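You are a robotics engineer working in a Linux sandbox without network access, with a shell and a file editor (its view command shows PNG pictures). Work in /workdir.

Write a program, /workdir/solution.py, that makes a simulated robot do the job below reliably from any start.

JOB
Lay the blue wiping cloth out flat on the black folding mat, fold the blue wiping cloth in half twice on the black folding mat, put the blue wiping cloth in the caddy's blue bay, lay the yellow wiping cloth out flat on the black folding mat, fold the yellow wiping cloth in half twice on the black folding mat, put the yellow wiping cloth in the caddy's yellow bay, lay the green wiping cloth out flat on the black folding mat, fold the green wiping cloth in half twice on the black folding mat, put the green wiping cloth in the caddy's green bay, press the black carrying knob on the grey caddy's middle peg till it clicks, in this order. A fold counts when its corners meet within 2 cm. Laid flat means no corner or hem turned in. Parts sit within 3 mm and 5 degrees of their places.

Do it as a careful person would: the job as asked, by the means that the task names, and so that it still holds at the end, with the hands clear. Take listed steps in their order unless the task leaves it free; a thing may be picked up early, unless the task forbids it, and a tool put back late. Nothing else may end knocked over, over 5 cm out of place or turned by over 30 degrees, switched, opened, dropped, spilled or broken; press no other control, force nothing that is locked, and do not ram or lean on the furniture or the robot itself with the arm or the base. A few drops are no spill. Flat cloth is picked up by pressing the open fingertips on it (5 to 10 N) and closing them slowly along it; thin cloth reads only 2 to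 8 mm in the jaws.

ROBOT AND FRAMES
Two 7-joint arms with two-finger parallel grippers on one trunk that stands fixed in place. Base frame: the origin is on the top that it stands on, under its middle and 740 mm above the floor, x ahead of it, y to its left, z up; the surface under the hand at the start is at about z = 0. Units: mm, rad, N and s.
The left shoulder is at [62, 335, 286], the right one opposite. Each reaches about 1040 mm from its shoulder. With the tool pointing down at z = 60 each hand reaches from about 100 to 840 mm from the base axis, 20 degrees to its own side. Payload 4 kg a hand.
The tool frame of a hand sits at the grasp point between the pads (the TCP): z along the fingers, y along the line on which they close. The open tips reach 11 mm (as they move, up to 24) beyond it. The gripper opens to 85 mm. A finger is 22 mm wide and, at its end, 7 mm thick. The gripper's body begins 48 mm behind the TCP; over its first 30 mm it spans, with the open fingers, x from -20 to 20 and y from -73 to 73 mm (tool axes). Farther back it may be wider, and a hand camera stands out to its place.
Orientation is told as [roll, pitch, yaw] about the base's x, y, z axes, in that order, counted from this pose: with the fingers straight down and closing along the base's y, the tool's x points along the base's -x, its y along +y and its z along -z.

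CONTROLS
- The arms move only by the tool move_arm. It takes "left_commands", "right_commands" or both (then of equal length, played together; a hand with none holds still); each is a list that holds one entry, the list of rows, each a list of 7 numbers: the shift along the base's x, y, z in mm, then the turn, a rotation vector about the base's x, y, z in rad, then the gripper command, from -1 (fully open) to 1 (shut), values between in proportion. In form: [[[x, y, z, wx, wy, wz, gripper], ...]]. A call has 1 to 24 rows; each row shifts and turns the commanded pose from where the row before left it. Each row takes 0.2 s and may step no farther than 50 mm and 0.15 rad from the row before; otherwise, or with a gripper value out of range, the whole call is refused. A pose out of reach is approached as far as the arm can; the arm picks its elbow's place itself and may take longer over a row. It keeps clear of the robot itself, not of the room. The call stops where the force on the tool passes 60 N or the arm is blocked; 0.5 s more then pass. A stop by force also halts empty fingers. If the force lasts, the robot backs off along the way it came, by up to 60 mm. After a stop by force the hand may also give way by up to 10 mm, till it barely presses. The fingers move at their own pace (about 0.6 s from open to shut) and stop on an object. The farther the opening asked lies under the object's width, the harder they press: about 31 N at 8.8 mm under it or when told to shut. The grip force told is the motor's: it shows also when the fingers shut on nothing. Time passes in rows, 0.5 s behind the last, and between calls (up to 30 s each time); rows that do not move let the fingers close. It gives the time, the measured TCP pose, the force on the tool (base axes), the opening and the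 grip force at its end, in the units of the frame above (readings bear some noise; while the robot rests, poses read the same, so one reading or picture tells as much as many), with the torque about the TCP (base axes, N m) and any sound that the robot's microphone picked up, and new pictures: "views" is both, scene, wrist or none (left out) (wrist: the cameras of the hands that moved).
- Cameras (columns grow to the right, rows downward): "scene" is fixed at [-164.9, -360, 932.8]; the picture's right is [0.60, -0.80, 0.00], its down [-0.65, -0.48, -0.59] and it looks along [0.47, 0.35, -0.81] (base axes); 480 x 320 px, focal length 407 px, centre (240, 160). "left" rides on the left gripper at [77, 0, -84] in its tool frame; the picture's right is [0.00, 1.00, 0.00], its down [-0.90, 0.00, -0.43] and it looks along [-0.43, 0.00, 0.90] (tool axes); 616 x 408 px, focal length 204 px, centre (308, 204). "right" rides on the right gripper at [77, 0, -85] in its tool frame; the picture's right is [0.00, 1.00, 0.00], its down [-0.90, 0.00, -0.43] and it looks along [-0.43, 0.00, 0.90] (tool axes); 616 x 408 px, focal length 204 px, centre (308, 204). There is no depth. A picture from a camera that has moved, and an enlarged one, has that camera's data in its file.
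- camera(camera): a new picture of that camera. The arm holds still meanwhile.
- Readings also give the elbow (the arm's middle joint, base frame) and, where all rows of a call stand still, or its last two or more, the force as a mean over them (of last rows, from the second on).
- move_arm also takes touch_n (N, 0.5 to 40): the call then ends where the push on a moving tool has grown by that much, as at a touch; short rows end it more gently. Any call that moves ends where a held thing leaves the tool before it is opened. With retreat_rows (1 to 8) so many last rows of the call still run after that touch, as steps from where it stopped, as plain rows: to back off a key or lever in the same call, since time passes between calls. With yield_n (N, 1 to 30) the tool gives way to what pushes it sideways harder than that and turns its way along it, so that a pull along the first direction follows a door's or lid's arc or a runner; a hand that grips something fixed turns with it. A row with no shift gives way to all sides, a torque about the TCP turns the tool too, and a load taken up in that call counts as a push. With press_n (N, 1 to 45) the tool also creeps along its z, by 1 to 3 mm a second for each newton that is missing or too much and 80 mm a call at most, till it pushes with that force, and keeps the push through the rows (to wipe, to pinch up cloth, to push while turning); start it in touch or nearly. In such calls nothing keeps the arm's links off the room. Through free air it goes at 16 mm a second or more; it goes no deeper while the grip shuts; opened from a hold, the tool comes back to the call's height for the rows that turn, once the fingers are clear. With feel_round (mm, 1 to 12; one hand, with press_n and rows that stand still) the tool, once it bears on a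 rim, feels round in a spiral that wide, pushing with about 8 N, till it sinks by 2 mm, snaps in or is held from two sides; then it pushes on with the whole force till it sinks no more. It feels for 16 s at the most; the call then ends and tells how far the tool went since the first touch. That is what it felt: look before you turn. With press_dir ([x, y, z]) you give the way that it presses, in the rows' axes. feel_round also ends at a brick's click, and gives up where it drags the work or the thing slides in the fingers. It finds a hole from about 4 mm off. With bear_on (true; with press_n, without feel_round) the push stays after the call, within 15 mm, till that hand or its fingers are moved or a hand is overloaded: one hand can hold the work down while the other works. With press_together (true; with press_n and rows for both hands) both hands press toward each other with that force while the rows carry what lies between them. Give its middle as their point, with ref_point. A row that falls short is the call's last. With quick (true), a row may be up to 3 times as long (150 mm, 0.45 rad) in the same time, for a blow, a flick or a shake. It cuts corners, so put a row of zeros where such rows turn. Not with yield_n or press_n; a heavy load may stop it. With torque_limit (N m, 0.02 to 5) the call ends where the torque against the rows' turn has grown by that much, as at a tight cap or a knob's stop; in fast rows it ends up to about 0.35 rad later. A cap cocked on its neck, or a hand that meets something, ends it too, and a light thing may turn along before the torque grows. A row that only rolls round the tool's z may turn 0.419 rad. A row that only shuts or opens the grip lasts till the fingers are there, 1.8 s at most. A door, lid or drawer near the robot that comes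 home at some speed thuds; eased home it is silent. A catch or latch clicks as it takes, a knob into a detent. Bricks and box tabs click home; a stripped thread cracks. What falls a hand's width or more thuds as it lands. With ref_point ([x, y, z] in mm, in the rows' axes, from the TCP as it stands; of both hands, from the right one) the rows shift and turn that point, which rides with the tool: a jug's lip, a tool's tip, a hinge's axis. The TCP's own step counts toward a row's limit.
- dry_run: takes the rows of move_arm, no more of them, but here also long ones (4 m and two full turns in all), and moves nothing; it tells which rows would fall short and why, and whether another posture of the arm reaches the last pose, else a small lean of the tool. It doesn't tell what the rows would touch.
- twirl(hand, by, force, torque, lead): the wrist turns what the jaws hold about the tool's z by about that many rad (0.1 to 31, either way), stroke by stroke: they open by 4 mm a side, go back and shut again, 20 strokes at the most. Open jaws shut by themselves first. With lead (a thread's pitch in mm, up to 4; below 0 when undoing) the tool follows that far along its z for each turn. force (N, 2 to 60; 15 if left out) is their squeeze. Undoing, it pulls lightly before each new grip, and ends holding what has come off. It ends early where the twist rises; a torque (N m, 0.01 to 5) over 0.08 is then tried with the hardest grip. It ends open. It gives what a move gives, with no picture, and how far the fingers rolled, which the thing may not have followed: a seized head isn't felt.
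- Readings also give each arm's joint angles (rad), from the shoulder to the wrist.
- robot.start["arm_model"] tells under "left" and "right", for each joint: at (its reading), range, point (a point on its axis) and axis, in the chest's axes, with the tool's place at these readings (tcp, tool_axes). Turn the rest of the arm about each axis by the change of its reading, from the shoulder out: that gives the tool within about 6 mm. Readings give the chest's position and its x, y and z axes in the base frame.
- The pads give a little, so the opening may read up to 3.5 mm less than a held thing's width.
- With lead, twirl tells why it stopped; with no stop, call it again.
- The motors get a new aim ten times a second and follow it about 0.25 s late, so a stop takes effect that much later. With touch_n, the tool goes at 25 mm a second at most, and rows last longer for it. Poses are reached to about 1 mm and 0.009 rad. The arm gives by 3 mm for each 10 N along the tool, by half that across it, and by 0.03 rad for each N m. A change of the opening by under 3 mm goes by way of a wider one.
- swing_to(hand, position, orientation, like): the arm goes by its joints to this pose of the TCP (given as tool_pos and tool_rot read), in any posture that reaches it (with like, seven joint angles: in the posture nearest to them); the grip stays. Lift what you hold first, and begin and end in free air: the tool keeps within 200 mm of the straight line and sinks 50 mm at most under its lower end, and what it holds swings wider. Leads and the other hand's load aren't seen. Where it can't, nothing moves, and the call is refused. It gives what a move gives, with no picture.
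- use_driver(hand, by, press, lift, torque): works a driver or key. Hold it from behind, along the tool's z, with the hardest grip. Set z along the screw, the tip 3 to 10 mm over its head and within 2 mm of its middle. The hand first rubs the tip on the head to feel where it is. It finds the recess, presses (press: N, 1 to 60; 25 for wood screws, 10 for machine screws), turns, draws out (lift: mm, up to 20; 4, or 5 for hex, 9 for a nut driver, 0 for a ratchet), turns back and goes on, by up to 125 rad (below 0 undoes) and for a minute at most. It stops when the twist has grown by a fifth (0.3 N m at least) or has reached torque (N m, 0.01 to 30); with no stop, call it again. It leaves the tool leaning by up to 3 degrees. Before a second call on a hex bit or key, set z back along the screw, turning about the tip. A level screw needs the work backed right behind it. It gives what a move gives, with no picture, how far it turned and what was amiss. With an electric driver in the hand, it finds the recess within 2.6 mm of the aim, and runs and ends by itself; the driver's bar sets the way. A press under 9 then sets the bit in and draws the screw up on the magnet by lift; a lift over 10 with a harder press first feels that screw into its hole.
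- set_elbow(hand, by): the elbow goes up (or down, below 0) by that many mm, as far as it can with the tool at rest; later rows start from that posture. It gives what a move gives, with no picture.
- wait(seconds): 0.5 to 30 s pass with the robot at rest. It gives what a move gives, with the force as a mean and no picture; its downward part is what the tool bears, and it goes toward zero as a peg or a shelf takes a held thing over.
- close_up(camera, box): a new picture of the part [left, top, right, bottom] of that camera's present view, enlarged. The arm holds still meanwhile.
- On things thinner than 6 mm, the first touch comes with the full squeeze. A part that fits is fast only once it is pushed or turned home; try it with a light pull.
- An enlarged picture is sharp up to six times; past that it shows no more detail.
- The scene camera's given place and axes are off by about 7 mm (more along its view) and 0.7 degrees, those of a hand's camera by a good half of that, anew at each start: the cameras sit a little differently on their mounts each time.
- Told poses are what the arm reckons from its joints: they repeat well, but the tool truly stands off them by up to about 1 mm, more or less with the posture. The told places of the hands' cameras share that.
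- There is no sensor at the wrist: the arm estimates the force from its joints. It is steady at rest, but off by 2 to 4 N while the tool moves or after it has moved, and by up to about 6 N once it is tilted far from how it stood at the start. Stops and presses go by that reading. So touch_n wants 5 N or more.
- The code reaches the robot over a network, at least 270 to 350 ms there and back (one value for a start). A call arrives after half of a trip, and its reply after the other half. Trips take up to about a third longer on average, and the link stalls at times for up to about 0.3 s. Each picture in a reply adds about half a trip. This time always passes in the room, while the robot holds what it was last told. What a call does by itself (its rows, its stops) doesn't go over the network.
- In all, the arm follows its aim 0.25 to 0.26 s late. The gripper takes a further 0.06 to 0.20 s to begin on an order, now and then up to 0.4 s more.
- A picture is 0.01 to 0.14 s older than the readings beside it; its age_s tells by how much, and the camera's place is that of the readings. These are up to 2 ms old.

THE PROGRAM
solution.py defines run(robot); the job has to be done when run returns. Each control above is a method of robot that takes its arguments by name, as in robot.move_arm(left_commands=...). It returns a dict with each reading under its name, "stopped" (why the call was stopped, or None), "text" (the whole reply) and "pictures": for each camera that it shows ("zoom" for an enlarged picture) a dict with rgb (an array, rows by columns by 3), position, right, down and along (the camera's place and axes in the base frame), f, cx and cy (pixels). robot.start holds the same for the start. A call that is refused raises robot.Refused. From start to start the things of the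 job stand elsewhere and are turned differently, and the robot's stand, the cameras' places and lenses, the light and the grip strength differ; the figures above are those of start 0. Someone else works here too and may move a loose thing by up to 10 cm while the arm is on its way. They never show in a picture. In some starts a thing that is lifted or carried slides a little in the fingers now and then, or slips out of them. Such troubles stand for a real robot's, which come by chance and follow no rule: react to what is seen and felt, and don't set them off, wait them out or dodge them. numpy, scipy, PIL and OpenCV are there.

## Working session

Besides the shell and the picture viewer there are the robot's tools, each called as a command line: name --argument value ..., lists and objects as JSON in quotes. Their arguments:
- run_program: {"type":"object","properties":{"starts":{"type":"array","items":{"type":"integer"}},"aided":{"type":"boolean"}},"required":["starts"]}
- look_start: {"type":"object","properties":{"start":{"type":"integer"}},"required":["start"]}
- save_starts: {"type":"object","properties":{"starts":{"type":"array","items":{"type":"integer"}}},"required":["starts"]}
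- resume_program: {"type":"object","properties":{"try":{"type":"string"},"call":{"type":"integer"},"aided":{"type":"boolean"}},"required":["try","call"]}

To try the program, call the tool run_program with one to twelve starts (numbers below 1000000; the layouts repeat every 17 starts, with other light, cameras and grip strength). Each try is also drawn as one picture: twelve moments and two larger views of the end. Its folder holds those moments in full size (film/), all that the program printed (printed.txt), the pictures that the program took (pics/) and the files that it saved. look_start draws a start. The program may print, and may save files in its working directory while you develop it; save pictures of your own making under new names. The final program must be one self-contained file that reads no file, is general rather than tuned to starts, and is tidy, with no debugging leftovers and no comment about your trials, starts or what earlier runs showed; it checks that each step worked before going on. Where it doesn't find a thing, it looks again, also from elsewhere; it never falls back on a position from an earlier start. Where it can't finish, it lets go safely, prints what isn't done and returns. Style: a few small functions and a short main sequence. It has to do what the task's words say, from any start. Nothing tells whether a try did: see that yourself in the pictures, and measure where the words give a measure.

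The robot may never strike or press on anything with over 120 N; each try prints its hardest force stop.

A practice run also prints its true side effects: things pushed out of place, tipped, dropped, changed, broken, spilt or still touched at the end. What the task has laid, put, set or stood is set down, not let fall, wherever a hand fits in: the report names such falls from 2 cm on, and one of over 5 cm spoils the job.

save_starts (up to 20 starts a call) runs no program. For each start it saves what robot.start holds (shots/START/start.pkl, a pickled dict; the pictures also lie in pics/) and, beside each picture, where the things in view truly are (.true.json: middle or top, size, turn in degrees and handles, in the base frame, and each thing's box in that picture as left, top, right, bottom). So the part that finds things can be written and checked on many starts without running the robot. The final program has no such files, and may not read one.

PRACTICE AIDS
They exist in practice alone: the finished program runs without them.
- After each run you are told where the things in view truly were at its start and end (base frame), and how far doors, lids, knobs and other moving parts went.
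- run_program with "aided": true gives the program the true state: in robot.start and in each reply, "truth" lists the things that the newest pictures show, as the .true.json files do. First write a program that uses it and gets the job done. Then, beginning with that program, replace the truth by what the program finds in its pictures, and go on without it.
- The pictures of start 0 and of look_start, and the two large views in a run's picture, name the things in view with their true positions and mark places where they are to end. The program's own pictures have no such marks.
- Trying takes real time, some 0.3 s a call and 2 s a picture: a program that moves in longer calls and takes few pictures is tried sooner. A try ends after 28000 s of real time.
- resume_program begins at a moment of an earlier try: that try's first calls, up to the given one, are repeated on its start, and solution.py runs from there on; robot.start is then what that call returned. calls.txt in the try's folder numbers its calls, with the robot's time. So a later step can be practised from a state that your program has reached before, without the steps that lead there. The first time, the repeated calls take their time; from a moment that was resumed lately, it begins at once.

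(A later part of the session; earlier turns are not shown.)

run_program --starts '[51,52,53,54,55,56,57,58,59,60,61,65]' --aided true

```text
start 51: the program ran to its end; ended at 1557 s after 556 calls; force stops 0; side effects: none; picture: runs/102_start51/film.png
truly, at the start (base frame, mm): blue wiping cloth middle [311.0, -80.0, 17.0], its own corners [[380.0, 11.0, 3.0], [357.0, -106.0, 3.0], [292.0, -200.0, 23.0], [257.0, -51.0, 3.0]], 40% lying open; black folding mat top [360.0, -95.0, 2.0], turned -90.0 degrees; caddy's blue bay top [278.0, 165.0, 4.0], turned -90.0 degrees; yellow wiping cloth middle [267.0, -376.0, 16.0], its own corners [[228.0, -382.0, 1.0], [260.0, -469.0, 2.0], [338.0, -311.0, 1.0], [189.0, -277.0, 3.0]], 41% lying open; caddy's yellow bay top [278.0, 330.0, 4.0], turned -90.0 degrees; green wiping cloth middle [505.0, -386.0, 14.0], its own corners [[393.0, -314.0, 1.0], [535.0, -343.0, 1.0], [596.0, -387.0, 1.0], [523.0, -507.0, 7.0]], 40% lying open; caddy's green bay top [443.0, 165.0, 4.0], turned -90.0 degrees; black carrying knob middle [511.0, 359.0, 29.0], turned -4.0 degrees; hand paste tin middle [670.0, -260.0, 30.0], turned -90.0 degrees; hairnet box middle [670.0, -460.0, 35.0], turned -87.0 degrees; grey caddy middle [360.0, 248.0, 27.0], turned -90.0 degrees; glove box middle [670.0, 140.0, 30.0], turned -93.0 degrees; swab box middle [670.0, -70.0, 23.0], turned -91.0 degrees
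truly, at the end (base frame, mm): blue wiping cloth middle [278.0, 169.0, 7.0], its own corners [[336.0, 224.0, 7.0], [334.0, 221.0, 5.0], [342.0, 219.0, 5.0], [340.0, 220.0, 8.0]], 27% lying open; black folding mat top [360.0, -95.0, 2.0], turned -90.0 degrees; caddy's blue bay top [278.0, 164.0, 4.0], turned -90.0 degrees; yellow wiping cloth middle [263.0, 340.0, 7.0], its own corners [[324.0, 387.0, 12.0], [318.0, 389.0, 12.0], [322.0, 401.0, 5.0], [319.0, 400.0, 7.0]], 28% lying open; caddy's yellow bay top [279.0, 329.0, 4.0], turned -90.0 degrees; green wiping cloth middle [437.0, 168.0, 11.0], its own corners [[396.0, 242.0, 8.0], [396.0, 239.0, 5.0], [394.0, 211.0, 5.0], [378.0, 201.0, 5.0]], 26% lying open; caddy's green bay top [443.0, 164.0, 4.0], turned -90.0 degrees; black carrying knob middle [361.0, 246.0, 63.0], turned -5.0 degrees; hairnet box middle [670.0, -460.0, 35.0], turned -87.0 degrees; grey caddy middle [361.0, 246.0, 27.0], turned -90.0 degrees; hand paste tin middle [670.0, -260.0, 30.0], turned -90.0 degrees; glove box middle [670.0, 140.0, 30.0], turned -93.0 degrees

start 52: the program ran to its end; ended at 1455 s after 523 calls; force stops 0; side effects: none; picture: runs/102_start52/film.png
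truly, at the start (base frame, mm): blue wiping cloth middle [320.0, -89.0, 16.0], its own corners [[371.0, 7.0, 3.0], [373.0, -112.0, 3.0], [341.0, -197.0, 3.0], [272.0, -44.0, 3.0]], 39% lying open; black folding mat top [360.0, -95.0, 2.0], turned -90.0 degrees; caddy's blue bay top [278.0, 165.0, 4.0], turned -90.0 degrees; yellow wiping cloth middle [267.0, -334.0, 15.0], its own corners [[207.0, -348.0, 19.0], [225.0, -423.0, 1.0], [404.0, -295.0, 3.0], [227.0, -215.0, 5.0]], 47% lying open; caddy's yellow bay top [278.0, 330.0, 4.0], turned -90.0 degrees; green wiping cloth middle [524.0, -372.0, 15.0], its own corners [[413.0, -299.0, 1.0], [554.0, -318.0, 1.0], [620.0, -348.0, 1.0], [540.0, -496.0, 4.0]], 41% lying open; caddy's green bay top [443.0, 165.0, 4.0], turned -90.0 degrees; black carrying knob middle [480.0, 316.0, 29.0], turned -41.0 degrees; hairnet box middle [670.0, -460.0, 35.0], turned -87.0 degrees; glove box middle [670.0, 140.0, 30.0], turned -93.0 degrees; swab box middle [670.0, -70.0, 23.0], turned -91.0 degrees; hand paste tin middle [670.0, -260.0, 30.0], turned -90.0 degrees; grey caddy middle [360.0, 248.0, 27.0], turned -90.0 degrees
truly, at the end (base frame, mm): blue wiping cloth middle [274.0, 176.0, 7.0], its own corners [[335.0, 234.0, 5.0], [336.0, 234.0, 6.0], [338.0, 224.0, 7.0], [332.0, 227.0, 8.0]], 28% lying open; black folding mat top [360.0, -95.0, 2.0], turned -90.0 degrees; caddy's blue bay top [278.0, 165.0, 4.0], turned -90.0 degrees; yellow wiping cloth middle [273.0, 337.0, 7.0], its own corners [[336.0, 390.0, 8.0], [331.0, 393.0, 9.0], [329.0, 394.0, 10.0], [329.0, 391.0, 5.0]], 26% lying open; caddy's yellow bay top [278.0, 330.0, 4.0], turned -90.0 degrees; green wiping cloth middle [435.0, 167.0, 8.0], its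 own corners [[395.0, 234.0, 6.0], [376.0, 230.0, 9.0], [375.0, 228.0, 8.0], [388.0, 221.0, 9.0]], 27% lying open; caddy's green bay top [443.0, 165.0, 4.0], turned -90.0 degrees; black carrying knob middle [360.0, 248.0, 63.0], turned -41.0 degrees; hairnet box middle [670.0, -460.0, 35.0], turned -87.0 degrees; grey caddy middle [360.0, 248.0, 27.0], turned -90.0 degrees; hand paste tin middle [670.0, -260.0, 30.0], turned -90.0 degrees; glove box middle [670.0, 140.0, 30.0], turned -93.0 degrees

start 53: the program ran to its end; ended at 1520 s after 534 calls; force stops 0; side effects: none; picture: runs/102_start53/film.png
truly, at the start (base frame, mm): blue wiping cloth middle [280.0, -46.0, 16.0], its own corners [[321.0, 49.0, 3.0], [348.0, -71.0, 3.0], [271.0, -175.0, 3.0], [228.0, -1.0, 3.0]], 44% lying open; black folding mat top [310.0, -95.0, 2.0], turned -90.0 degrees; caddy's blue bay top [228.0, 165.0, 4.0], turned -90.0 degrees; yellow wiping cloth middle [206.0, -341.0, 14.0], its own corners [[164.0, -367.0, 1.0], [208.0, -448.0, 1.0], [286.0, -234.0, 3.0], [117.0, -258.0, 1.0]], 42% lying open; caddy's yellow bay top [228.0, 330.0, 4.0], turned -90.0 degrees; green wiping cloth middle [438.0, -369.0, 21.0], its own corners [[358.0, -324.0, 1.0], [479.0, -340.0, 1.0], [525.0, -390.0, 1.0], [451.0, -471.0, 9.0]], 28% lying open; caddy's green bay top [393.0, 165.0, 4.0], turned -90.0 degrees; black carrying knob middle [403.0, 284.0, 29.0], turned 61.0 degrees; glove box middle [620.0, 140.0, 30.0], turned -93.0 degrees; swab box middle [620.0, -70.0, 23.0], turned -91.0 degrees; hand paste tin middle [620.0, -260.0, 30.0], turned -90.0 degrees; grey caddy middle [310.0, 248.0, 27.0], turned -90.0 degrees; hairnet box middle [620.0, -460.0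, 35.0], turned -87.0 degrees
truly, at the end (base frame, mm): blue wiping cloth middle [221.0, 161.0, 7.0], its own corners [[279.0, 213.0, 5.0], [271.0, 216.0, 5.0], [272.0, 223.0, 15.0], [274.0, 220.0, 6.0]], 27% lying open; black folding mat top [310.0, -95.0, 2.0], turned -90.0 degrees; caddy's blue bay top [228.0, 165.0, 4.0], turned -90.0 degrees; yellow wiping cloth middle [327.0, -70.0, 6.0], its own corners [[220.0, -190.0, 14.0], [210.0, 30.0, 22.0], [442.0, 51.0, 14.0], [445.0, -177.0, 16.0]], 90% lying open; caddy's yellow bay top [228.0, 330.0, 4.0], turned -90.0 degrees; green wiping cloth middle [438.0, -369.0, 21.0], its own corners [[358.0, -324.0, 1.0], [479.0, -340.0, 1.0], [525.0, -390.0, 1.0], [451.0, -471.0, 9.0]], 28% lying open; caddy's green bay top [393.0, 165.0, 4.0], turned -90.0 degrees; black carrying knob middle [403.0, 284.0, 29.0], turned 61.0 degrees; grey caddy middle [310.0, 248.0, 27.0], turned -90.0 degrees; glove box middle [620.0, 140.0, 30.0], turned -93.0 degrees; swab box middle [620.0, -70.0, 23.0], turned -91.0 degrees

start 54: the program ran to its end; ended at 1520 s after 556 calls; force stops 0; side effects: none; picture: runs/102_start54/film.png
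truly, at the start (base frame, mm): blue wiping cloth middle [322.0, -119.0, 16.0], its own corners [[384.0, -26.0, 3.0], [365.0, -140.0, 3.0], [355.0, -238.0, 11.0], [269.0, -97.0, 3.0]], 41% lying open; black folding mat top [360.0, -95.0, 2.0], turned -90.0 degrees; caddy's blue bay top [278.0, 165.0, 4.0], turned -90.0 degrees; yellow wiping cloth middle [280.0, -384.0, 17.0], its own corners [[225.0, -385.0, 19.0], [236.0, -473.0, 1.0], [383.0, -318.0, 1.0], [223.0, -278.0, 1.0]], 41% lying open; caddy's yellow bay top [278.0, 330.0, 4.0], turned -90.0 degrees; green wiping cloth middle [486.0, -381.0, 21.0], its own corners [[454.0, -296.0, 1.0], [549.0, -347.0, 1.0], [562.0, -432.0, 1.0], [461.0, -483.0, 9.0]], 29% lying open; caddy's green bay top [443.0, 165.0, 4.0], turned -90.0 degrees; black carrying knob middle [442.0, 233.0, 29.0], turned 84.0 degrees; hairnet box middle [670.0, -460.0, 35.0], turned -87.0 degrees; hand paste tin middle [670.0, -260.0, 30.0], turned -90.0 degrees; grey caddy middle [360.0, 248.0, 27.0], turned -90.0 degrees; swab box middle [670.0, -70.0, 23.0], turned -91.0 degrees; glove box middle [670.0, 140.0, 30.0], turned -93.0 degrees
truly, at the end (base frame, mm): blue wiping cloth middle [268.0, 171.0, 7.0], its own corners [[324.0, 215.0, 14.0], [331.0, 212.0, 15.0], [330.0, 228.0, 6.0], [328.0, 229.0, 6.0]], 27% lying open; black folding mat top [360.0, -95.0, 2.0], turned -90.0 degrees; caddy's blue bay top [278.0, 165.0, 4.0], turned -90.0 degrees; yellow wiping cloth middle [272.0, 341.0, 8.0], its own corners [[329.0, 392.0, 9.0], [324.0, 395.0, 14.0], [329.0, 402.0, 5.0], [330.0, 400.0, 5.0]], 27% lying open; caddy's yellow bay top [278.0, 330.0, 4.0], turned -90.0 degrees; green wiping cloth middle [433.0, -41.0, 8.0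], its own corners [[341.0, -23.0, 8.0], [423.0, 76.0, 42.0], [331.0, -73.0, 3.0], [466.0, -195.0, 3.0]], 43% lying open; caddy's green bay top [443.0, 165.0, 4.0], turned -90.0 degrees; black carrying knob middle [439.0, 323.0, 29.0], turned 85.0 degrees; grey caddy middle [360.0, 248.0, 27.0], turned -90.0 degrees; glove box middle [670.0, 140.0, 30.0], turned -93.0 degrees; swab box middle [670.0, -70.0, 23.0], turned -91.0 degrees

start 55: the program ran to its end; ended at 1293 s after 487 calls; force stops 0; side effects: none; picture: runs/102_start55/film.png
truly, at the start (base frame, mm): blue wiping cloth middle [321.0, -76.0, 17.0], its own corners [[392.0, 8.0, 3.0], [364.0, -102.0, 3.0], [343.0, -204.0, 13.0], [273.0, -27.0, 3.0]], 40% lying open; black folding mat top [360.0, -95.0, 2.0], turned -90.0 degrees; caddy's blue bay top [278.0, 165.0, 4.0], turned -90.0 degrees; yellow wiping cloth middle [217.0, -337.0, 19.0], its own corners [[188.0, -364.0, 1.0], [214.0, -433.0, 18.0], [307.0, -278.0, 1.0], [160.0, -270.0, 3.0]], 32% lying open; caddy's yellow bay top [278.0, 330.0, 4.0], turned -90.0 degrees; green wiping cloth middle [513.0, -357.0, 15.0], its own corners [[385.0, -339.0, 1.0], [531.0, -296.0, 1.0], [593.0, -326.0, 1.0], [586.0, -456.0, 8.0]], 40% lying open; caddy's green bay top [443.0, 165.0, 4.0], turned -90.0 degrees; black carrying knob middle [472.0, 371.0, 29.0], turned -171.0 degrees; glove box middle [670.0, 140.0, 30.0], turned -93.0 degrees; swab box middle [670.0, -70.0, 23.0], turned -91.0 degrees; hand paste tin middle [670.0, -260.0, 30.0], turned -90.0 degrees; hairnet box middle [670.0, -460.0, 35.0], turned -87.0 degrees; grey caddy middle [360.0, 248.0, 27.0], turned -90.0 degrees
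truly, at the end (base frame, mm): blue wiping cloth middle [275.0, 172.0, 8.0], its own corners [[335.0, 237.0, 5.0], [335.0, 213.0, 8.0], [337.0, 213.0, 6.0], [336.0, 237.0, 6.0]], 28% lying open; black folding mat top [360.0, -95.0, 2.0], turned -90.0 degrees; caddy's blue bay top [278.0, 165.0, 4.0], turned -90.0 degrees; yellow wiping cloth middle [277.0, 331.0, 7.0], its own corners [[331.0, 388.0, 10.0], [333.0, 385.0, 5.0], [341.0, 381.0, 5.0], [338.0, 383.0, 10.0]], 28% lying open; caddy's yellow bay top [278.0, 330.0, 4.0], turned -90.0 degrees; green wiping cloth middle [443.0, 164.0, 7.0], its own corners [[390.0, 226.0, 6.0], [391.0, 224.0, 5.0], [388.0, 223.0, 10.0], [391.0, 227.0, 7.0]], 27% lying open; caddy's green bay top [443.0, 165.0, 4.0], turned -90.0 degrees; black carrying knob middle [360.0, 248.0, 63.0], turned -171.0 degrees; hairnet box middle [670.0, -460.0, 35.0], turned -87.0 degrees; grey caddy middle [360.0, 248.0, 27.0], turned -90.0 degrees; hand paste tin middle [670.0, -260.0, 30.0], turned -90.0 degrees; glove box middle [670.0, 140.0, 30.0], turned -93.0 degrees

start 56: the program ran to its end; ended at 1523 s after 573 calls; force stops 0; side effects: none; picture: runs/102_start56/film.png
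truly, at the start (base frame, mm): blue wiping cloth middle [339.0, -49.0, 17.0], its own corners [[345.0, 41.0, 3.0], [382.0, -77.0, 3.0], [373.0, -162.0, 11.0], [297.0, -19.0, 4.0]], 42% lying open; black folding mat top [360.0, -95.0, 2.0], turned -90.0 degrees; caddy's blue bay top [278.0, 165.0, 4.0], turned -90.0 degrees; yellow wiping cloth middle [246.0, -372.0, 23.0], its own corners [[181.0, -368.0, 5.0], [192.0, -438.0, 6.0], [364.0, -379.0, 1.0], [238.0, -269.0, 1.0]], 33% lying open; caddy's yellow bay top [278.0, 330.0, 4.0], turned -90.0 degrees; green wiping cloth middle [506.0, -396.0, 17.0], its own corners [[432.0, -331.0, 23.0], [527.0, -343.0, 1.0], [599.0, -369.0, 1.0], [562.0, -504.0, 7.0]], 36% lying open; caddy's green bay top [443.0, 165.0, 4.0], turned -90.0 degrees; black carrying knob middle [405.0, 313.0, 29.0], turned -152.0 degrees; hairnet box middle [670.0, -460.0, 35.0], turned -87.0 degrees; hand paste tin middle [670.0, -260.0, 30.0], turned -90.0 degrees; grey caddy middle [360.0, 248.0, 27.0], turned -90.0 degrees; glove box middle [670.0, 140.0, 30.0], turned -93.0 degrees; swab box middle [670.0, -70.0, 23.0], turned -91.0 degrees
truly, at the end (base frame, mm): blue wiping cloth middle [359.0, -86.0, 4.0], its own corners [[243.0, 32.0, 3.0], [473.0, 25.0, 14.0], [476.0, -212.0, 3.0], [247.0, -198.0, 13.0]], 96% lying open; black folding mat top [360.0, -95.0, 2.0], turned -90.0 degrees; caddy's blue bay top [278.0, 165.0, 4.0], turned -90.0 degrees; yellow wiping cloth middle [246.0, -372.0, 23.0], its own corners [[181.0, -368.0, 5.0], [192.0, -438.0, 6.0], [364.0, -379.0, 1.0], [238.0, -269.0, 1.0]], 33% lying open; caddy's yellow bay top [278.0, 330.0, 4.0], turned -90.0 degrees; green wiping cloth middle [506.0, -396.0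, 17.0], its own corners [[432.0, -331.0, 23.0], [527.0, -343.0, 1.0], [599.0, -369.0, 1.0], [562.0, -504.0, 7.0]], 36% lying open; caddy's green bay top [443.0, 165.0, 4.0], turned -90.0 degrees; black carrying knob middle [405.0, 313.0, 29.0], turned -152.0 degrees; grey caddy middle [360.0, 248.0, 27.0], turned -90.0 degrees; glove box middle [670.0, 140.0, 30.0], turned -93.0 degrees; swab box middle [670.0, -70.0, 23.0], turned -91.0 degrees

start 57: the program ran to its end; ended at 1536 s after 528 calls; force stops 0; side effects: none; picture: runs/102_start57/film.png
truly, at the start (base frame, mm): blue wiping cloth middle [374.0, -57.0, 20.0], its own corners [[415.0, 31.0, 3.0], [406.0, -72.0, 3.0], [375.0, -175.0, 3.0], [318.0, -11.0, 22.0]], 32% lying open; black folding mat top [360.0, -95.0, 2.0], turned -90.0 degrees; caddy's blue bay top [278.0, 165.0, 4.0], turned -90.0 degrees; yellow wiping cloth middle [275.0, -389.0, 15.0], its own corners [[225.0, -398.0, 25.0], [237.0, -458.0, 1.0], [407.0, -368.0, 4.0], [226.0, -275.0, 5.0]], 43% lying open; caddy's yellow bay top [278.0, 330.0, 4.0], turned -90.0 degrees; green wiping cloth middle [492.0, -421.0, 14.0], its own corners [[391.0, -338.0, 1.0], [535.0, -395.0, 1.0], [592.0, -435.0, 1.0], [520.0, -530.0, 7.0]], 40% lying open; caddy's green bay top [443.0, 165.0, 4.0], turned -90.0 degrees; black carrying knob middle [474.0, 357.0, 29.0], turned -14.0 degrees; glove box middle [670.0, 140.0, 30.0], turned -93.0 degrees; swab box middle [670.0, -70.0, 23.0], turned -91.0 degrees; hand paste tin middle [670.0, -260.0, 30.0], turned -90.0 degrees; hairnet box middle [670.0, -460.0, 35.0], turned -87.0 degrees; grey caddy middle [360.0, 248.0, 27.0], turned -90.0 degrees
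truly, at the end (base frame, mm): blue wiping cloth middle [281.0, 166.0, 9.0], its own corners [[337.0, 220.0, 5.0], [342.0, 219.0, 10.0], [331.0, 214.0, 9.0], [328.0, 226.0, 5.0]], 25% lying open; black folding mat top [360.0, -95.0, 2.0], turned -90.0 degrees; caddy's blue bay top [278.0, 165.0, 4.0], turned -90.0 degrees; yellow wiping cloth middle [330.0, -80.0, 9.0], its own corners [[453.0, 34.0, 4.0], [248.0, 13.0, 3.0], [265.0, -187.0, 25.0], [419.0, -193.0, 31.0]], 82% lying open; caddy's yellow bay top [278.0, 330.0, 4.0], turned -90.0 degrees; green wiping cloth middle [358.0, -198.0, 15.0], its own corners [[251.0, -202.0, 14.0], [432.0, -176.0, 8.0], [284.0, -271.0, 20.0], [423.0, -246.0, 27.0]], 28% lying open; caddy's green bay top [443.0, 165.0, 4.0], turned -90.0 degrees; black carrying knob middle [474.0, 357.0, 29.0], turned -14.0 degrees; grey caddy middle [360.0, 248.0, 27.0], turned -90.0 degrees; glove box middle [670.0, 140.0, 30.0], turned -93.0 degrees; swab box middle [670.0, -70.0, 23.0], turned -91.0 degrees

start 58: the program ran to its end; ended at 1148 s after 390 calls; force stops 0; side effects: none; picture: runs/102_start58/film.png
truly, at the start (base frame, mm): blue wiping cloth middle [342.0, -68.0, 16.0], its own corners [[394.0, 14.0, 3.0], [400.0, -107.0, 4.0], [337.0, -195.0, 3.0], [310.0, -10.0, 3.0]], 41% lying open; black folding mat top [360.0, -95.0, 2.0], turned -90.0 degrees; caddy's blue bay top [278.0, 165.0, 4.0], turned -90.0 degrees; yellow wiping cloth middle [242.0, -366.0, 15.0], its own corners [[189.0, -378.0, 14.0], [237.0, -451.0, 1.0], [284.0, -270.0, 1.0], [160.0, -277.0, 1.0]], 39% lying open; caddy's yellow bay top [278.0, 330.0, 4.0], turned -90.0 degrees; green wiping cloth middle [507.0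, -389.0, 16.0], its own corners [[385.0, -335.0, 3.0], [544.0, -330.0, 1.0], [587.0, -367.0, 1.0], [547.0, -503.0, 7.0]], 39% lying open; caddy's green bay top [443.0, 165.0, 4.0], turned -90.0 degrees; black carrying knob middle [475.0, 313.0, 29.0], turned -21.0 degrees; hairnet box middle [670.0, -460.0, 35.0], turned -87.0 degrees; hand paste tin middle [670.0, -260.0, 30.0], turned -90.0 degrees; glove box middle [670.0, 140.0, 30.0], turned -93.0 degrees; swab box middle [670.0, -70.0, 23.0], turned -91.0 degrees; grey caddy middle [360.0, 248.0, 27.0], turned -90.0 degrees
truly, at the end (base frame, mm): blue wiping cloth middle [267.0, 155.0, 8.0], its own corners [[323.0, 208.0, 5.0], [323.0, 214.0, 13.0], [329.0, 211.0, 5.0], [321.0, 209.0, 5.0]], 26% lying open; black folding mat top [360.0, -95.0, 2.0], turned -90.0 degrees; caddy's blue bay top [278.0, 164.0, 4.0], turned -90.0 degrees; yellow wiping cloth middle [275.0, 337.0, 7.0], its own corners [[334.0, 395.0, 8.0], [325.0, 395.0, 14.0], [329.0, 396.0, 6.0], [333.0, 395.0, 7.0]], 26% lying open; caddy's yellow bay top [278.0, 329.0, 4.0], turned -90.0 degrees; green wiping cloth middle [434.0, 156.0, 7.0], its own corners [[374.0, 215.0, 10.0], [374.0, 216.0, 5.0], [387.0, 214.0, 15.0], [392.0, 219.0, 8.0]], 27% lying open; caddy's green bay top [443.0, 164.0, 4.0], turned -90.0 degrees; black carrying knob middle [360.0, 247.0, 63.0], turned -21.0 degrees; hairnet box middle [670.0, -460.0, 35.0], turned -87.0 degrees; grey caddy middle [360.0, 247.0, 27.0], turned -90.0 degrees; hand paste tin middle [670.0, -260.0, 30.0], turned -90.0 degrees; glove box middle [670.0, 140.0, 30.0], turned -93.0 degrees

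start 59: the program ran to its end; ended at 1356 s after 486 calls; force stops 0; side effects: none; picture: runs/102_start59/film.png
truly, at the start (base frame, mm): blue wiping cloth middle [361.0, -55.0, 16.0], its own corners [[411.0, 36.0, 3.0], [421.0, -78.0, 3.0], [356.0, -182.0, 3.0], [312.0, -21.0, 3.0]], 44% lying open; black folding mat top [360.0, -95.0, 2.0], turned -90.0 degrees; caddy's blue bay top [278.0, 165.0, 4.0], turned -90.0 degrees; yellow wiping cloth middle [262.0, -342.0, 20.0], its own corners [[208.0, -341.0, 13.0], [224.0, -433.0, 9.0], [354.0, -282.0, 1.0], [231.0, -246.0, 1.0]], 35% lying open; caddy's yellow bay top [278.0, 330.0, 4.0], turned -90.0 degrees; green wiping cloth middle [489.0, -428.0, 15.0], its own corners [[395.0, -331.0, 2.0], [531.0, -386.0, 1.0], [581.0, -450.0, 1.0], [477.0, -552.0, 5.0]], 41% lying open; caddy's green bay top [443.0, 165.0, 4.0], turned -90.0 degrees; black carrying knob middle [510.0, 385.0, 29.0], turned -56.0 degrees; grey caddy middle [360.0, 248.0, 27.0], turned -90.0 degrees; glove box middle [670.0, 140.0, 30.0], turned -93.0 degrees; hairnet box middle [670.0, -460.0, 35.0], turned -87.0 degrees; swab box middle [670.0, -70.0, 23.0], turned -91.0 degrees; hand paste tin middle [670.0, -260.0, 30.0], turned -90.0 degrees
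truly, at the end (base frame, mm): blue wiping cloth middle [276.0, 162.0, 7.0], its own corners [[339.0, 212.0, 5.0], [327.0, 214.0, 5.0], [330.0, 220.0, 7.0], [333.0, 220.0, 5.0]], 27% lying open; black folding mat top [360.0, -95.0, 2.0], turned -90.0 degrees; caddy's blue bay top [278.0, 165.0, 4.0], turned -90.0 degrees; yellow wiping cloth middle [269.0, 329.0, 7.0], its own corners [[327.0, 379.0, 11.0], [320.0, 380.0, 15.0], [327.0, 388.0, 5.0], [326.0, 388.0, 6.0]], 26% lying open; caddy's yellow bay top [278.0, 330.0, 4.0], turned -90.0 degrees; green wiping cloth middle [436.0, 160.0, 6.0], its own corners [[377.0, 217.0, 5.0], [376.0, 210.0, 5.0], [375.0, 212.0, 8.0], [378.0, 217.0, 7.0]], 27% lying open; caddy's green bay top [443.0, 165.0, 4.0], turned -90.0 degrees; black carrying knob middle [360.0, 248.0, 63.0], turned -56.0 degrees; hairnet box middle [670.0, -460.0, 35.0], turned -87.0 degrees; grey caddy middle [360.0, 248.0, 27.0], turned -90.0 degrees; hand paste tin middle [670.0, -260.0, 30.0], turned -90.0 degrees; glove box middle [670.0, 140.0, 30.0], turned -93.0 degrees

start 60: the program ran to its end; ended at 1439 s after 504 calls; force stops 0; side effects: none; picture: runs/102_start60/film.png
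truly, at the start (base frame, mm): blue wiping cloth middle [348.0, -61.0, 18.0], its own corners [[416.0, 16.0, 3.0], [400.0, -90.0, 3.0], [339.0, -179.0, 9.0], [314.0, -16.0, 3.0]], 39% lying open; black folding mat top [360.0, -95.0, 2.0], turned -90.0 degrees; caddy's blue bay top [278.0, 165.0, 4.0], turned -90.0 degrees; yellow wiping cloth middle [266.0, -385.0, 14.0], its own corners [[183.0, -419.0, 16.0], [220.0, -466.0, 1.0], [388.0, -343.0, 1.0], [211.0, -273.0, 1.0]], 42% lying open; caddy's yellow bay top [278.0, 330.0, 4.0], turned -90.0 degrees; green wiping cloth middle [461.0, -359.0, 18.0], its own corners [[383.0, -287.0, 31.0], [505.0, -300.0, 1.0], [546.0, -341.0, 1.0], [501.0, -475.0, 5.0]], 34% lying open; caddy's green bay top [443.0, 165.0, 4.0], turned -90.0 degrees; black carrying knob middle [424.0, 351.0, 29.0], turned 86.0 degrees; hand paste tin middle [670.0, -260.0, 30.0], turned -90.0 degrees; hairnet box middle [670.0, -460.0, 35.0], turned -87.0 degrees; glove box middle [670.0, 140.0, 30.0], turned -93.0 degrees; swab box middle [670.0, -70.0, 23.0], turned -91.0 degrees; grey caddy middle [360.0, 248.0, 27.0], turned -90.0 degrees
truly, at the end (base frame, mm): blue wiping cloth middle [269.0, 172.0, 7.0], its own corners [[325.0, 223.0, 14.0], [326.0, 221.0, 8.0], [335.0, 227.0, 5.0], [329.0, 229.0, 5.0]], 27% lying open; black folding mat top [360.0, -95.0, 2.0], turned -90.0 degrees; caddy's blue bay top [278.0, 164.0, 4.0], turned -90.0 degrees; yellow wiping cloth middle [278.0, 331.0, 7.0], its own corners [[337.0, 385.0, 9.0], [337.0, 383.0, 5.0], [344.0, 381.0, 8.0], [339.0, 382.0, 10.0]], 27% lying open; caddy's yellow bay top [278.0, 329.0, 4.0], turned -90.0 degrees; green wiping cloth middle [437.0, 157.0, 7.0],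 its own corners [[380.0, 219.0, 6.0], [390.0, 212.0, 10.0], [393.0, 219.0, 10.0], [380.0, 223.0, 7.0]], 27% lying open; caddy's green bay top [443.0, 165.0, 4.0], turned -90.0 degrees; black carrying knob middle [360.0, 247.0, 63.0], turned 87.0 degrees; hairnet box middle [670.0, -460.0, 35.0], turned -87.0 degrees; grey caddy middle [360.0, 247.0, 27.0], turned -90.0 degrees; hand paste tin middle [670.0, -260.0, 30.0], turned -90.0 degrees; glove box middle [670.0, 140.0, 30.0], turned -93.0 degrees

start 61: the program ran to its end; ended at 1535 s after 563 calls; force stops 0; side effects: none; picture: runs/102_start61/film.png
truly, at the start (base frame, mm): blue wiping cloth middle [326.0, -63.0, 16.0], its own corners [[389.0, 8.0, 3.0], [378.0, -103.0, 3.0], [307.0, -188.0, 3.0], [291.0, -23.0, 5.0]], 41% lying open; black folding mat top [360.0, -95.0, 2.0], turned -90.0 degrees; caddy's blue bay top [278.0, 165.0, 4.0], turned -90.0 degrees; yellow wiping cloth middle [253.0, -357.0, 15.0], its own corners [[184.0, -376.0, 25.0], [223.0, -452.0, 1.0], [373.0, -290.0, 2.0], [204.0, -260.0, 1.0]], 42% lying open; caddy's yellow bay top [278.0, 330.0, 4.0], turned -90.0 degrees; green wiping cloth middle [505.0, -365.0, 17.0], its own corners [[393.0, -302.0, 1.0], [545.0, -318.0, 1.0], [592.0, -353.0, 1.0], [546.0, -483.0, 1.0]], 39% lying open; caddy's green bay top [443.0, 165.0, 4.0], turned -90.0 degrees; black carrying knob middle [480.0, 354.0, 29.0], turned 91.0 degrees; hand paste tin middle [670.0, -260.0, 30.0], turned -90.0 degrees; glove box middle [670.0, 140.0, 30.0], turned -93.0 degrees; grey caddy middle [360.0, 248.0, 27.0], turned -90.0 degrees; hairnet box middle [670.0, -460.0, 35.0], turned -87.0 degrees; swab box middle [670.0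, -70.0, 23.0], turned -91.0 degrees
truly, at the end (base frame, mm): blue wiping cloth middle [345.0, -104.0, 6.0], its own corners [[449.0, -201.0, 3.0], [257.0, -208.0, 3.0], [225.0, 11.0, 11.0], [454.0, 10.0, 3.0]], 87% lying open; black folding mat top [360.0, -95.0, 2.0], turned -90.0 degrees; caddy's blue bay top [278.0, 165.0, 4.0], turned -90.0 degrees; yellow wiping cloth middle [253.0, -357.0, 14.0], its own corners [[185.0, -377.0, 25.0], [223.0, -452.0, 1.0], [373.0, -290.0, 3.0], [204.0, -260.0, 1.0]], 42% lying open; caddy's yellow bay top [278.0, 330.0, 4.0], turned -90.0 degrees; green wiping cloth middle [505.0, -365.0, 17.0], its own corners [[393.0, -302.0, 1.0], [545.0, -318.0, 1.0], [592.0, -353.0, 1.0], [546.0, -483.0, 1.0]], 39% lying open; caddy's green bay top [443.0, 165.0, 4.0], turned -90.0 degrees; black carrying knob middle [480.0, 354.0, 29.0], turned 91.0 degrees; grey caddy middle [360.0, 248.0, 27.0], turned -90.0 degrees; glove box middle [670.0, 140.0, 30.0], turned -93.0 degrees; swab box middle [670.0, -70.0, 23.0], turned -91.0 degrees

start 65: the program ran to its end; ended at 1149 s after 407 calls; force stops 0; side effects: none; picture: runs/102_start65/film.png
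truly, at the start (base frame, mm): blue wiping cloth middle [319.0, -78.0, 17.0], its own corners [[386.0, 1.0, 3.0], [354.0, -95.0, 3.0], [305.0, -214.0, 31.0], [276.0, -33.0, 3.0]], 40% lying open; black folding mat top [310.0, -95.0, 2.0], turned -90.0 degrees; yellow wiping cloth middle [195.0, -398.0, 15.0], its own corners [[142.0, -400.0, 20.0], [166.0, -466.0, 1.0], [321.0, -356.0, 1.0], [161.0, -288.0, 2.0]], 39% lying open; caddy's yellow bay top [228.0, 330.0, 4.0], turned -90.0 degrees; green wiping cloth middle [449.0, -397.0, 16.0], its own corners [[330.0, -329.0, 1.0], [484.0, -328.0, 1.0], [545.0, -393.0, 1.0], [457.0, -519.0, 7.0]], 41% lying open; caddy's green bay top [393.0, 165.0, 4.0], turned -90.0 degrees; black carrying knob middle [490.0, 304.0, 26.0], turned -108.0 degrees; glove box middle [620.0, 140.0, 30.0], turned -93.0 degrees; swab box middle [620.0, -70.0, 23.0], turned -91.0 degrees; hand paste tin middle [620.0, -260.0, 30.0], turned -90.0 degrees; hairnet box middle [620.0, -460.0, 35.0], turned -87.0 degrees; grey caddy middle [310.0, 248.0, 27.0], turned -90.0 degrees
truly, at the end (base frame, mm): blue wiping cloth middle [226.0, 165.0, 7.0], its own corners [[282.0, 224.0, 12.0], [283.0, 221.0, 11.0], [287.0, 222.0, 6.0], [279.0, 221.0, 5.0]], 26% lying open; black folding mat top [310.0, -95.0, 2.0], turned -90.0 degrees; caddy's blue bay top [228.0, 166.0, 4.0], turned -90.0 degrees; yellow wiping cloth middle [216.0, 339.0, 7.0], its own corners [[278.0, 386.0, 12.0], [266.0, 388.0, 21.0], [275.0, 401.0, 5.0], [273.0, 400.0, 6.0]], 27% lying open; caddy's yellow bay top [228.0, 331.0, 4.0], turned -90.0 degrees; green wiping cloth middle [386.0, 165.0, 7.0], its own corners [[334.0, 229.0, 6.0], [334.0, 224.0, 5.0], [329.0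, 221.0, 8.0], [332.0, 229.0, 6.0]], 28% lying open; caddy's green bay top [393.0, 165.0, 4.0], turned -90.0 degrees; black carrying knob middle [311.0, 248.0, 63.0], turned -108.0 degrees; hairnet box middle [620.0, -460.0, 35.0], turned -87.0 degrees; hand paste tin middle [620.0, -260.0, 30.0], turned -90.0 degrees; grey caddy middle [311.0, 248.0, 27.0], turned -90.0 degrees; swab box middle [620.0, -70.0, 23.0], turned -91.0 degrees; glove box middle [620.0, 140.0, 30.0], turned -93.0 degrees
```

```bash
cd /workdir; python3 dev/t10.py 102 | cut -c1-175
```

```text
51 #270 b f1=6 g1.9 c1.9 ov[-2,6] [130,126] 0.97 #313 f2=6(-4,0) st[3,4] | y g1.9 c2.7 c=8 u=11 l=8 BAY 8/9 op0.26 z16 st[4,14] [126,128] 0.95 [0,2] st[4,14]
51 #369 y f1=9 g1.9 c1.9 ov[5,13] [130,133] 0.94 #410 f2=13(4,2) st[5,12] | y g1.9 c2.4 c=16 u=20 l=16 BAY 15/17 op0.28 z21 st[20,11] [140,135] 0.94 [-9,3] st[20,11]
51 #470 g f1=9 g1.9 c1.9 ov[3,8] [128,124] 0.97 #511 f2=10(-2,-3) st[2,5] | x g0.0 !s did not get the fold #523 f2=9(-2,-3) st[3,5] | x g2.4 c2.7 c=26 u=55 l=45 BAY 45/45 op0.
52 #109 b f1=7 g2.0 c2.0 ov[3,11] [130,127] 0.97 #153 f2=10(-4,-2) st[4,10] | y g1.6 c2.4 c=8 u=33 l=11 BAY 10/11 op0.28 z21 st[7,7] [125,133] 0.96 [-2,6] st[7,7]
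52 #218 y f1=21 g2.0 c2.0 ov[-2,2] [133,139] 0.89 #259 f2=49(22,14) !yellow cloth is uneven
52 #338 y f1=29 g2.0 c2.0 ov[2,7] [132,131] 0.96 #379 f2=29(-10,4) st[4,4] | y g2.0 c2.4 c=27 u=28 l=21 BAY 8/8 op0.26 z14 st[8,4] [131,130] 0.95 [-3,1] st[8,4]
52 #447 g f1=11 g2.0 c2.0 ov[1,4] [130,126] 0.95 #488 f2=14(7,-2) st[8,11] | x g1.6 c2.4 c=18 u=24 l=21 BAY 20/21 op0.27 z26 st[12,10] [134,125] 0.92 [-4,3] st[12,10]
53 #113 b f1=8 g1.9 c1.9 ov[2,5] [130,127] 0.97 #156 f2=18(-4,-8) st[5,8] | y g1.6 c2.5 c=19 u=34 l=26 BAY 12/16 op0.27 z18 st[9,5] [130,132] 0.96 [-5,-5] st[9,5]
53 #249 y f1=9 g1.9 c1.9 ov[2,8] [130,128] 0.97 #290 f2=14(1,-0) st[8,5] | y g1.9 c2.8 c=13 u=36 l=15 BAY 8/15 op0.25 z29 st[14,26] [125,133] 0.92 [0,-6] st[14,26] ! lie folde
53 #377 y f1=18 g1.9 c1.9 ov[-1,1] [129,133] 0.95 #418 f2=17(0,-4) st[7,3] | y g0.0 !s did not get the fold #429 f2=17(1,-4) st[11,5] | y g1.6 c2.5 c=21 u=42 l=22 BAY 19/22 op
54 #86 b f1=5 g2.0 c2.0 ov[0,3] [130,128] 0.97 #129 f2=11(4,-2) st[5,8] | y g1.6 c2.3 c=18 u=31 l=20 BAY 18/20 op0.27 z23 st[12,15] [133,135] 0.91 [-5,0] st[12,15]
54 #183 y f1=8 g2.0 c2.0 ov[0,5] [130,127] 0.97 #228 f2=10(-2,-2) st[4,5] | y g2.0 c2.3 c=13 u=24 l=12 BAY 10/12 op0.27 z28 st[8,4] [130,130] 0.95 [-4,5] st[8,4]
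54 #387 g f1=11 g2.0 c2.0 ov[0,5] [130,126] 0.97 #447 f2=20(4,0) st[8,4] | x g2.0 c2.9 c=22 u=44 l=21 BAY 10/21 op0.26 z25 st[26,7] [137,131] 0.88 [7,3] ! lie folded in its ba
55 #142 b f1=7 g1.9 c1.9 ov[1,4] [131,126] 0.95 #186 f2=5(0,-0) st[4,4] | y g1.5 c2.2 c=25 u=43 l=24 BAY 24/24 op0.28 z25 st[4,21] [126,143] 0.91 [-2,1] st[4,21]
55 #286 y f1=9 g1.9 c1.9 ov[-1,5] [131,129] 0.96 #327 f2=6(-4,0) st[3,4] | y g2.2 c2.2 c=8 u=20 l=14 BAY 12/13 op0.28 z20 st[8,16] [129,130] 0.95 [-2,-3] st[8,16]
55 #402 g f1=5 g1.9 c1.9 ov[2,7] [127,126] 0.96 #443 f2=5(0,2) st[4,4] | x g0.0 !s did not get the fold #454 f2=6(1,2) st[3,4] | x g2.2 c2.2 c=7 u=16 l=6 BAY 5/6 op0.27 z18 st
56 #434 b f1=29 g1.6 c2.0 ov[1,16] !lue cloth went too far
57 #69 b f1=22 g1.6 c2.4 ov[-1,11] [129,129] 0.92 #112 f2=20(4,6) st[11,4] | y g1.9 c2.4 c=20 u=43 l=16 BAY 15/16 op0.25 z30 st[5,4] [126,126] 0.93 [2,-1] st[5,4]
58 #70 b f1=12 g2.1 c2.1 ov[3,8] [129,127] 0.94 #113 f2=11(2,4) st[10,8] | y g2.1 c2.7 c=12 u=20 l=10 BAY 8/10 op0.26 z26 st[13,6] [133,137] 0.95 [-6,-9] st[13,6]
58 #191 y f1=13 g2.1 c2.1 ov[1,2] [129,127] 0.96 #233 f2=10(-0,-3) st[4,4] | y g1.5 c2.7 c=13 u=16 l=11 BAY 9/11 op0.26 z16 st[8,8] [129,128] 0.96 [-4,4] st[8,8]
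58 #305 g f1=10 g2.1 c2.1 ov[1,4] [127,125] 0.97 #346 f2=12(2,1) st[3,4] | x g0.0 !s did not get the fold #357 f2=11(2,1) st[0,5] | x g1.5 c2.4 c=19 u=30 l=19 BAY 18/19 op0.27
59 #151 b f1=22 g1.9 c1.9 ov[-7,-3] [132,130] 0.94 #194 f2=10(-8,-3) st[4,4] | y g1.9 c2.8 c=12 u=30 l=12 BAY 12/12 op0.27 z14 st[5,3] [127,132] 0.94 [-2,-8] st[5,3]
59 #300 y f1=6 g1.9 c1.9 ov[0,1] [129,128] 0.96 #341 f2=14(2,-5) st[4,11] | y g1.9 c2.5 c=13 u=24 l=15 BAY 10/15 op0.26 z24 st[17,3] [133,131] 0.93 [-7,-7] st[17,3]
59 #412 g f1=9 g1.9 c2.5 ov[1,4] [127,126] 0.96 #453 f2=7(-1,2) st[0,6] | x g1.6 c2.5 c=7 u=14 l=8 BAY 8/8 op0.27 z15 st[11,9] [125,129] 0.95 [-5,-5] st[11,9]
60 #137 b f1=9 g1.9 c1.9 ov[-1,0] [130,128] 0.95 #180 f2=13(0,-6) st[5,6] | y g0.0 !s did not get the fold #191 f2=13(0,-6) st[4,5] | y g1.9 c2.6 c=16 u=34 l=14 BAY 10/14 op0.
60 #263 y f1=9 g1.9 c1.9 ov[1,6] [131,127] 0.96 #304 f2=6(1,-3) st[4,4] | y g1.3 !was stopped on the way #317 f2=6(0,-3) st[4,4] | y g2.6 c2.6 c=9 u=27 l=8 BAY 8/8 op0.27 z17 
60 #430 g f1=7 g2.6 c1.9 ov[1,5] [128,125] 0.96 #471 f2=12(4,-2) st[4,8] | x g1.9 c2.6 c=16 u=28 l=15 BAY 14/15 op0.27 z21 st[9,21] [132,130] 0.92 [-1,-3] st[9,21]
61 #384 b f1=14 g2.0 c2.0 ov[-2,6] [131,127] 0.96 #427 f2=8(-6,-3) st[3,5] | y g1.5 c2.7 c=11 u=16 l=27 BAY 26/27 op0.26 z22 st[5,27] [130,132] 0.92 [-5,-7] st[5,27] ! lie fol
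65 #94 b f1=8 g1.9 c1.9 ov[2,6] [129,129] 0.96 #137 f2=10(-2,2) st[4,3] | y g1.9 c2.3 c=13 u=30 l=9 BAY 8/9 op0.26 z13 st[4,4] [124,127] 0.97 [-4,-3] st[4,4]
65 #207 y f1=29 g1.9 c1.9 ov[8,13] [128,132] 0.95 #248 f2=17(4,-0) st[6,10] | y g1.5 c2.3 c=21 u=26 l=22 BAY 16/22 op0.27 z21 st[20,9] [136,132] 0.95 [-8,4] st[20,9]
65 #332 g f1=7 g1.9 c1.9 ov[-3,7] [129,128] 0.96 #373 f2=9(-5,2) st[3,0] | x g1.9 c2.7 c=10 u=14 l=9 BAY 8/9 op0.28 z16 st[0,5] [127,125] 0.96 [-4,-2] st[0,5]
```

```bash
cd /workdir; cp -r src src_bak_0735; python3 dev/t33.py 102; cat > dev/t35.py <<'E'
import glob,sys,numpy as np
for pat in sys.argv[1:]:
 for d in sorted(glob.glob(f'runs/{pat}*')):
    st=0
    for l in open(d+'/log.txt'):
        w=l.split() or ['']
        if l[0]=='#': n=w[0]
        if 'TRUTH' in l and ' folded ' in l:
            c=np.array(eval(w[3]),float)
            if np.ptp(c[:,1])>150: top=c[:,1]<c[:,1].mean()
            else: c0=c
        if 'ACT stow' in l: st=1; out=''
        if st and w[0] in('GRIP','CLAMP'): out+=f' {w[0][0].lower()}{w[1][:3]}'
        if st and w[0]=='CORNER': out+=' N'+str(np.int32(np.array(eval(w[1]))-eval(w[2])))
        if st and 'TRUTH' in l and w[2] in('grip','corner','clamp'):
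            c=np.array(eval(w[3]),float); m=c-c0; r=m[top].mean(0)-m[~top].mean(0); b=m[~top].mean(0)
            out+=f' B({b[0]:.0f},{b[1]:.0f}) r({r[0]:.0f},{r[1]:.0f})'
            if w[2]=='clamp':
                st=0
                if np.hypot(*r[:2])>3.5: print(d[-2:],w[1][0],n,out)
E
python3 dev/t35.py 102 091
```

```text
28 top..bottom; outward along way, outward sideways, z
f 0.2±2,-0.7±4,3.7±3 | 0.1±2,-0.1±3,1.2±2 | -0.1±2,1.4±3,-1.9±2 | -0.2±4,-0.6±4,-2.9±2 | 12.1
grip -0.1±3,-1.7±4,3.7±3 | -0.1±2,-1.1±4,1.4±2 | 0.3±2,2.5±2,-2.1±2 | -0.1±4,0.4±4,-3.0±2 | 13.0
lift -1.7±5,-0.7±3,3.3±3 | -2.3±4,-0.3±3,1.2±2 | 2.3±4,1.6±3,-1.8±2 | 1.8±6,-0.6±4,-2.8±2 | 14.4
clamp -0.9±5,-1.2±4,3.4±3 | -2.0±4,-0.3±3,1.2±3 | 1.6±4,1.8±2,-1.8±2 | 1.3±5,-0.3±4,-2.8±2 | 14.8
bay -1.7±5,-0.7±3,3.4±3 | -2.6±4,-0.1±4,1.0±3 | 2.1±4,2.0±3,-1.6±2 | 2.3±5,-1.1±4,-2.7±2 | 14.7
51 y #422  g1.9 B(0,0) r(2,-4) N[ 6 11] B(12,-6) r(8,-2) c2.4 B(9,4) r(8,-3)
51 g #534  g2.4 B(0,-0) r(2,-2) N[11 -2] B(32,9) r(2,-0) c2.7 B(42,13) r(2,-8)
52 b #165  g1.6 B(0,0) r(2,-1) N[16  2] B(16,-2) r(10,2) c2.4 B(18,0) r(10,2)
52 g #500  g1.6 B(2,-2) r(0,-2) N[24 -8] B(24,-4) r(8,2) c2.4 B(28,-0) r(8,2)
53 y #440  g1.6 B(-2,4) r(0,-2) N[-4 16] B(0,-4) r(12,-0) c2.5 B(-2,-4) r(10,0)
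54 b #141  g1.6 B(0,1) r(1,-2) N[ 2 10] B(4,-5) r(10,0) c2.3 B(8,5) r(9,-0)
54 y #240  g2.0 B(2,0) r(0,-2) N[9 1] B(12,-6) r(8,-0) c2.3 B(10,-4) r(8,-1)
55 b #198  g1.5 B(0,-0) r(4,-2) N[7 4] B(8,-2) r(22,0) c2.2 B(6,3) r(22,-2)
55 g #465  g2.2 B(-2,1) r(-1,-0) N[7 3] B(23,-0) r(-2,0) c2.2 B(25,8) r(-4,0)
58 y #244  g1.5 B(0,1) r(-0,-1) N[-3  3] B(4,-4) r(-2,0) c2.7 B(7,0) r(-4,-1)
58 g #368  g1.5 B(-0,3) r(2,-3) N[ 6 10] B(8,-2) r(18,5) c2.4 B(10,5) r(14,2)
59 y #352  g1.9 B(0,0) r(0,-0) N[1 9] B(12,-7) r(4,1) c2.5 B(15,-4) r(4,2)
60 b #202  g1.9 B(-4,6) r(-1,-2) N[-5 16] B(-1,2) r(6,-1) c2.6 B(-1,8) r(5,-2)
60 g #482  g1.9 B(0,1) r(2,-4) N[ 6 11] B(12,-2) r(10,0) c2.6 B(14,8) r(8,-1)
65 b #149  g1.9 B(-0,-6) r(-0,-2) N[6 3] B(20,-8) r(-0,-0) c2.3 B(25,1) r(-4,-0)
65 y #260  g1.5 B(0,-2) r(2,-4) N[ 5 13] B(8,-7) r(8,-2) c2.3 B(6,1) r(8,-4)
65 g #384  g1.9 B(0,0) r(0,-4) N[16 -3] B(19,-3) r(-1,-3) c2.7 B(23,2) r(-2,-3)
34 g #429  g1.6 B(0,0) r(0,-0) N[-30   6] B(14,-8) r(0,-0) c2.4 B(14,-4) r(-4,-2)
34 g #556  g2.0 B(1,-1) r(0,0) N[-33   3] B(20,-6) r(-0,2) c2.4 B(18,-2) r(-4,0)
35 y #341  g0.0 B(0,0) r(0,0) g2.3 B(0,-2) r(2,-2) N[ 13 -14] B(38,-0) r(2,-2) c2.0 B(48,5) r(7,-8)
38 b #134  g0.0 B(-0,1) r(0,1) g1.6 B(0,2) r(3,-2) N[ 9 -4] B(14,0) r(16,-1) c2.3 B(12,4) r(16,0)
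38 y #274  g2.1 B(0,1) r(1,-4) N[ 5 11] B(13,-7) r(6,-2) c2.3 B(16,-2) r(4,-1)
38 g #459  g0.0 B(0,2) r(-2,0) g2.1 B(-2,4) r(-2,0) N[-18   9] B(6,-5) r(-2,0) c2.3 B(8,3) r(-4,0)
39 b #159  g2.0 B(1,-1) r(0,0) N[-3 12] B(20,-6) r(-3,0) c2.8 B(23,4) r(-4,-0)
39 y #395  g2.0 B(1,-2) r(2,-2) N[ 27 -15] B(46,6) r(1,-2) c2.0 B(57,10) r(-19,-20)
39 y #525  g1.6 B(0,1) r(2,-3) N[10  8] B(10,-4) r(7,0) c2.4 B(12,0) r(6,-2)
42 y #362  g2.0 B(-0,1) r(1,-4) N[ 6 13] B(10,-6) r(8,-2) c2.8 B(14,-3) r(8,-2)
42 g #473  g0.0 B(-1,2) r(0,0) g1.7 B(-2,2) r(2,-2) N[ 2 11] B(3,0) r(22,-0) c2.5 B(-2,4) r(22,0)
43 y #255  g1.6 B(2,-2) r(4,-2) N[6 6] B(10,-6) r(14,-0) c2.3 B(12,4) r(12,-3)
44 b #150  g2.0 B(0,-2) r(-2,-4) N[6 4] B(18,-7) r(-2,-2) c2.4 B(24,2) r(-4,-1)
44 g #388  g2.0 B(1,1) r(1,-8) N[-9 14] B(8,-2) r(10,-4) c2.8 B(10,6) r(8,-5)
46 g #370  g1.9 B(0,-1) r(-2,-3) N[-20   0] B(17,-7) r(-2,-2) c2.4 B(17,-1) r(-4,-2)
48 y #305  g2.0 B(0,0) r(-0,-1) N[8 2] B(16,-6) r(-2,-0) c2.5 B(20,-2) r(-4,-2)
48 g #442  g2.5 B(1,-2) r(0,-0) N[-17   1] B(26,-4) r(-1,0) c2.8 B(30,2) r(-4,0)
49 y #252  g2.2 B(0,2) r(2,-4) N[6 3] B(8,-4) r(12,-5) c2.5 B(7,2) r(12,-6)
49 g #448  g2.9 B(-1,-1) r(-1,-6) N[ 8 -2] B(17,-5) r(-2,-5) c2.5 B(20,2) r(-4,-6)
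```

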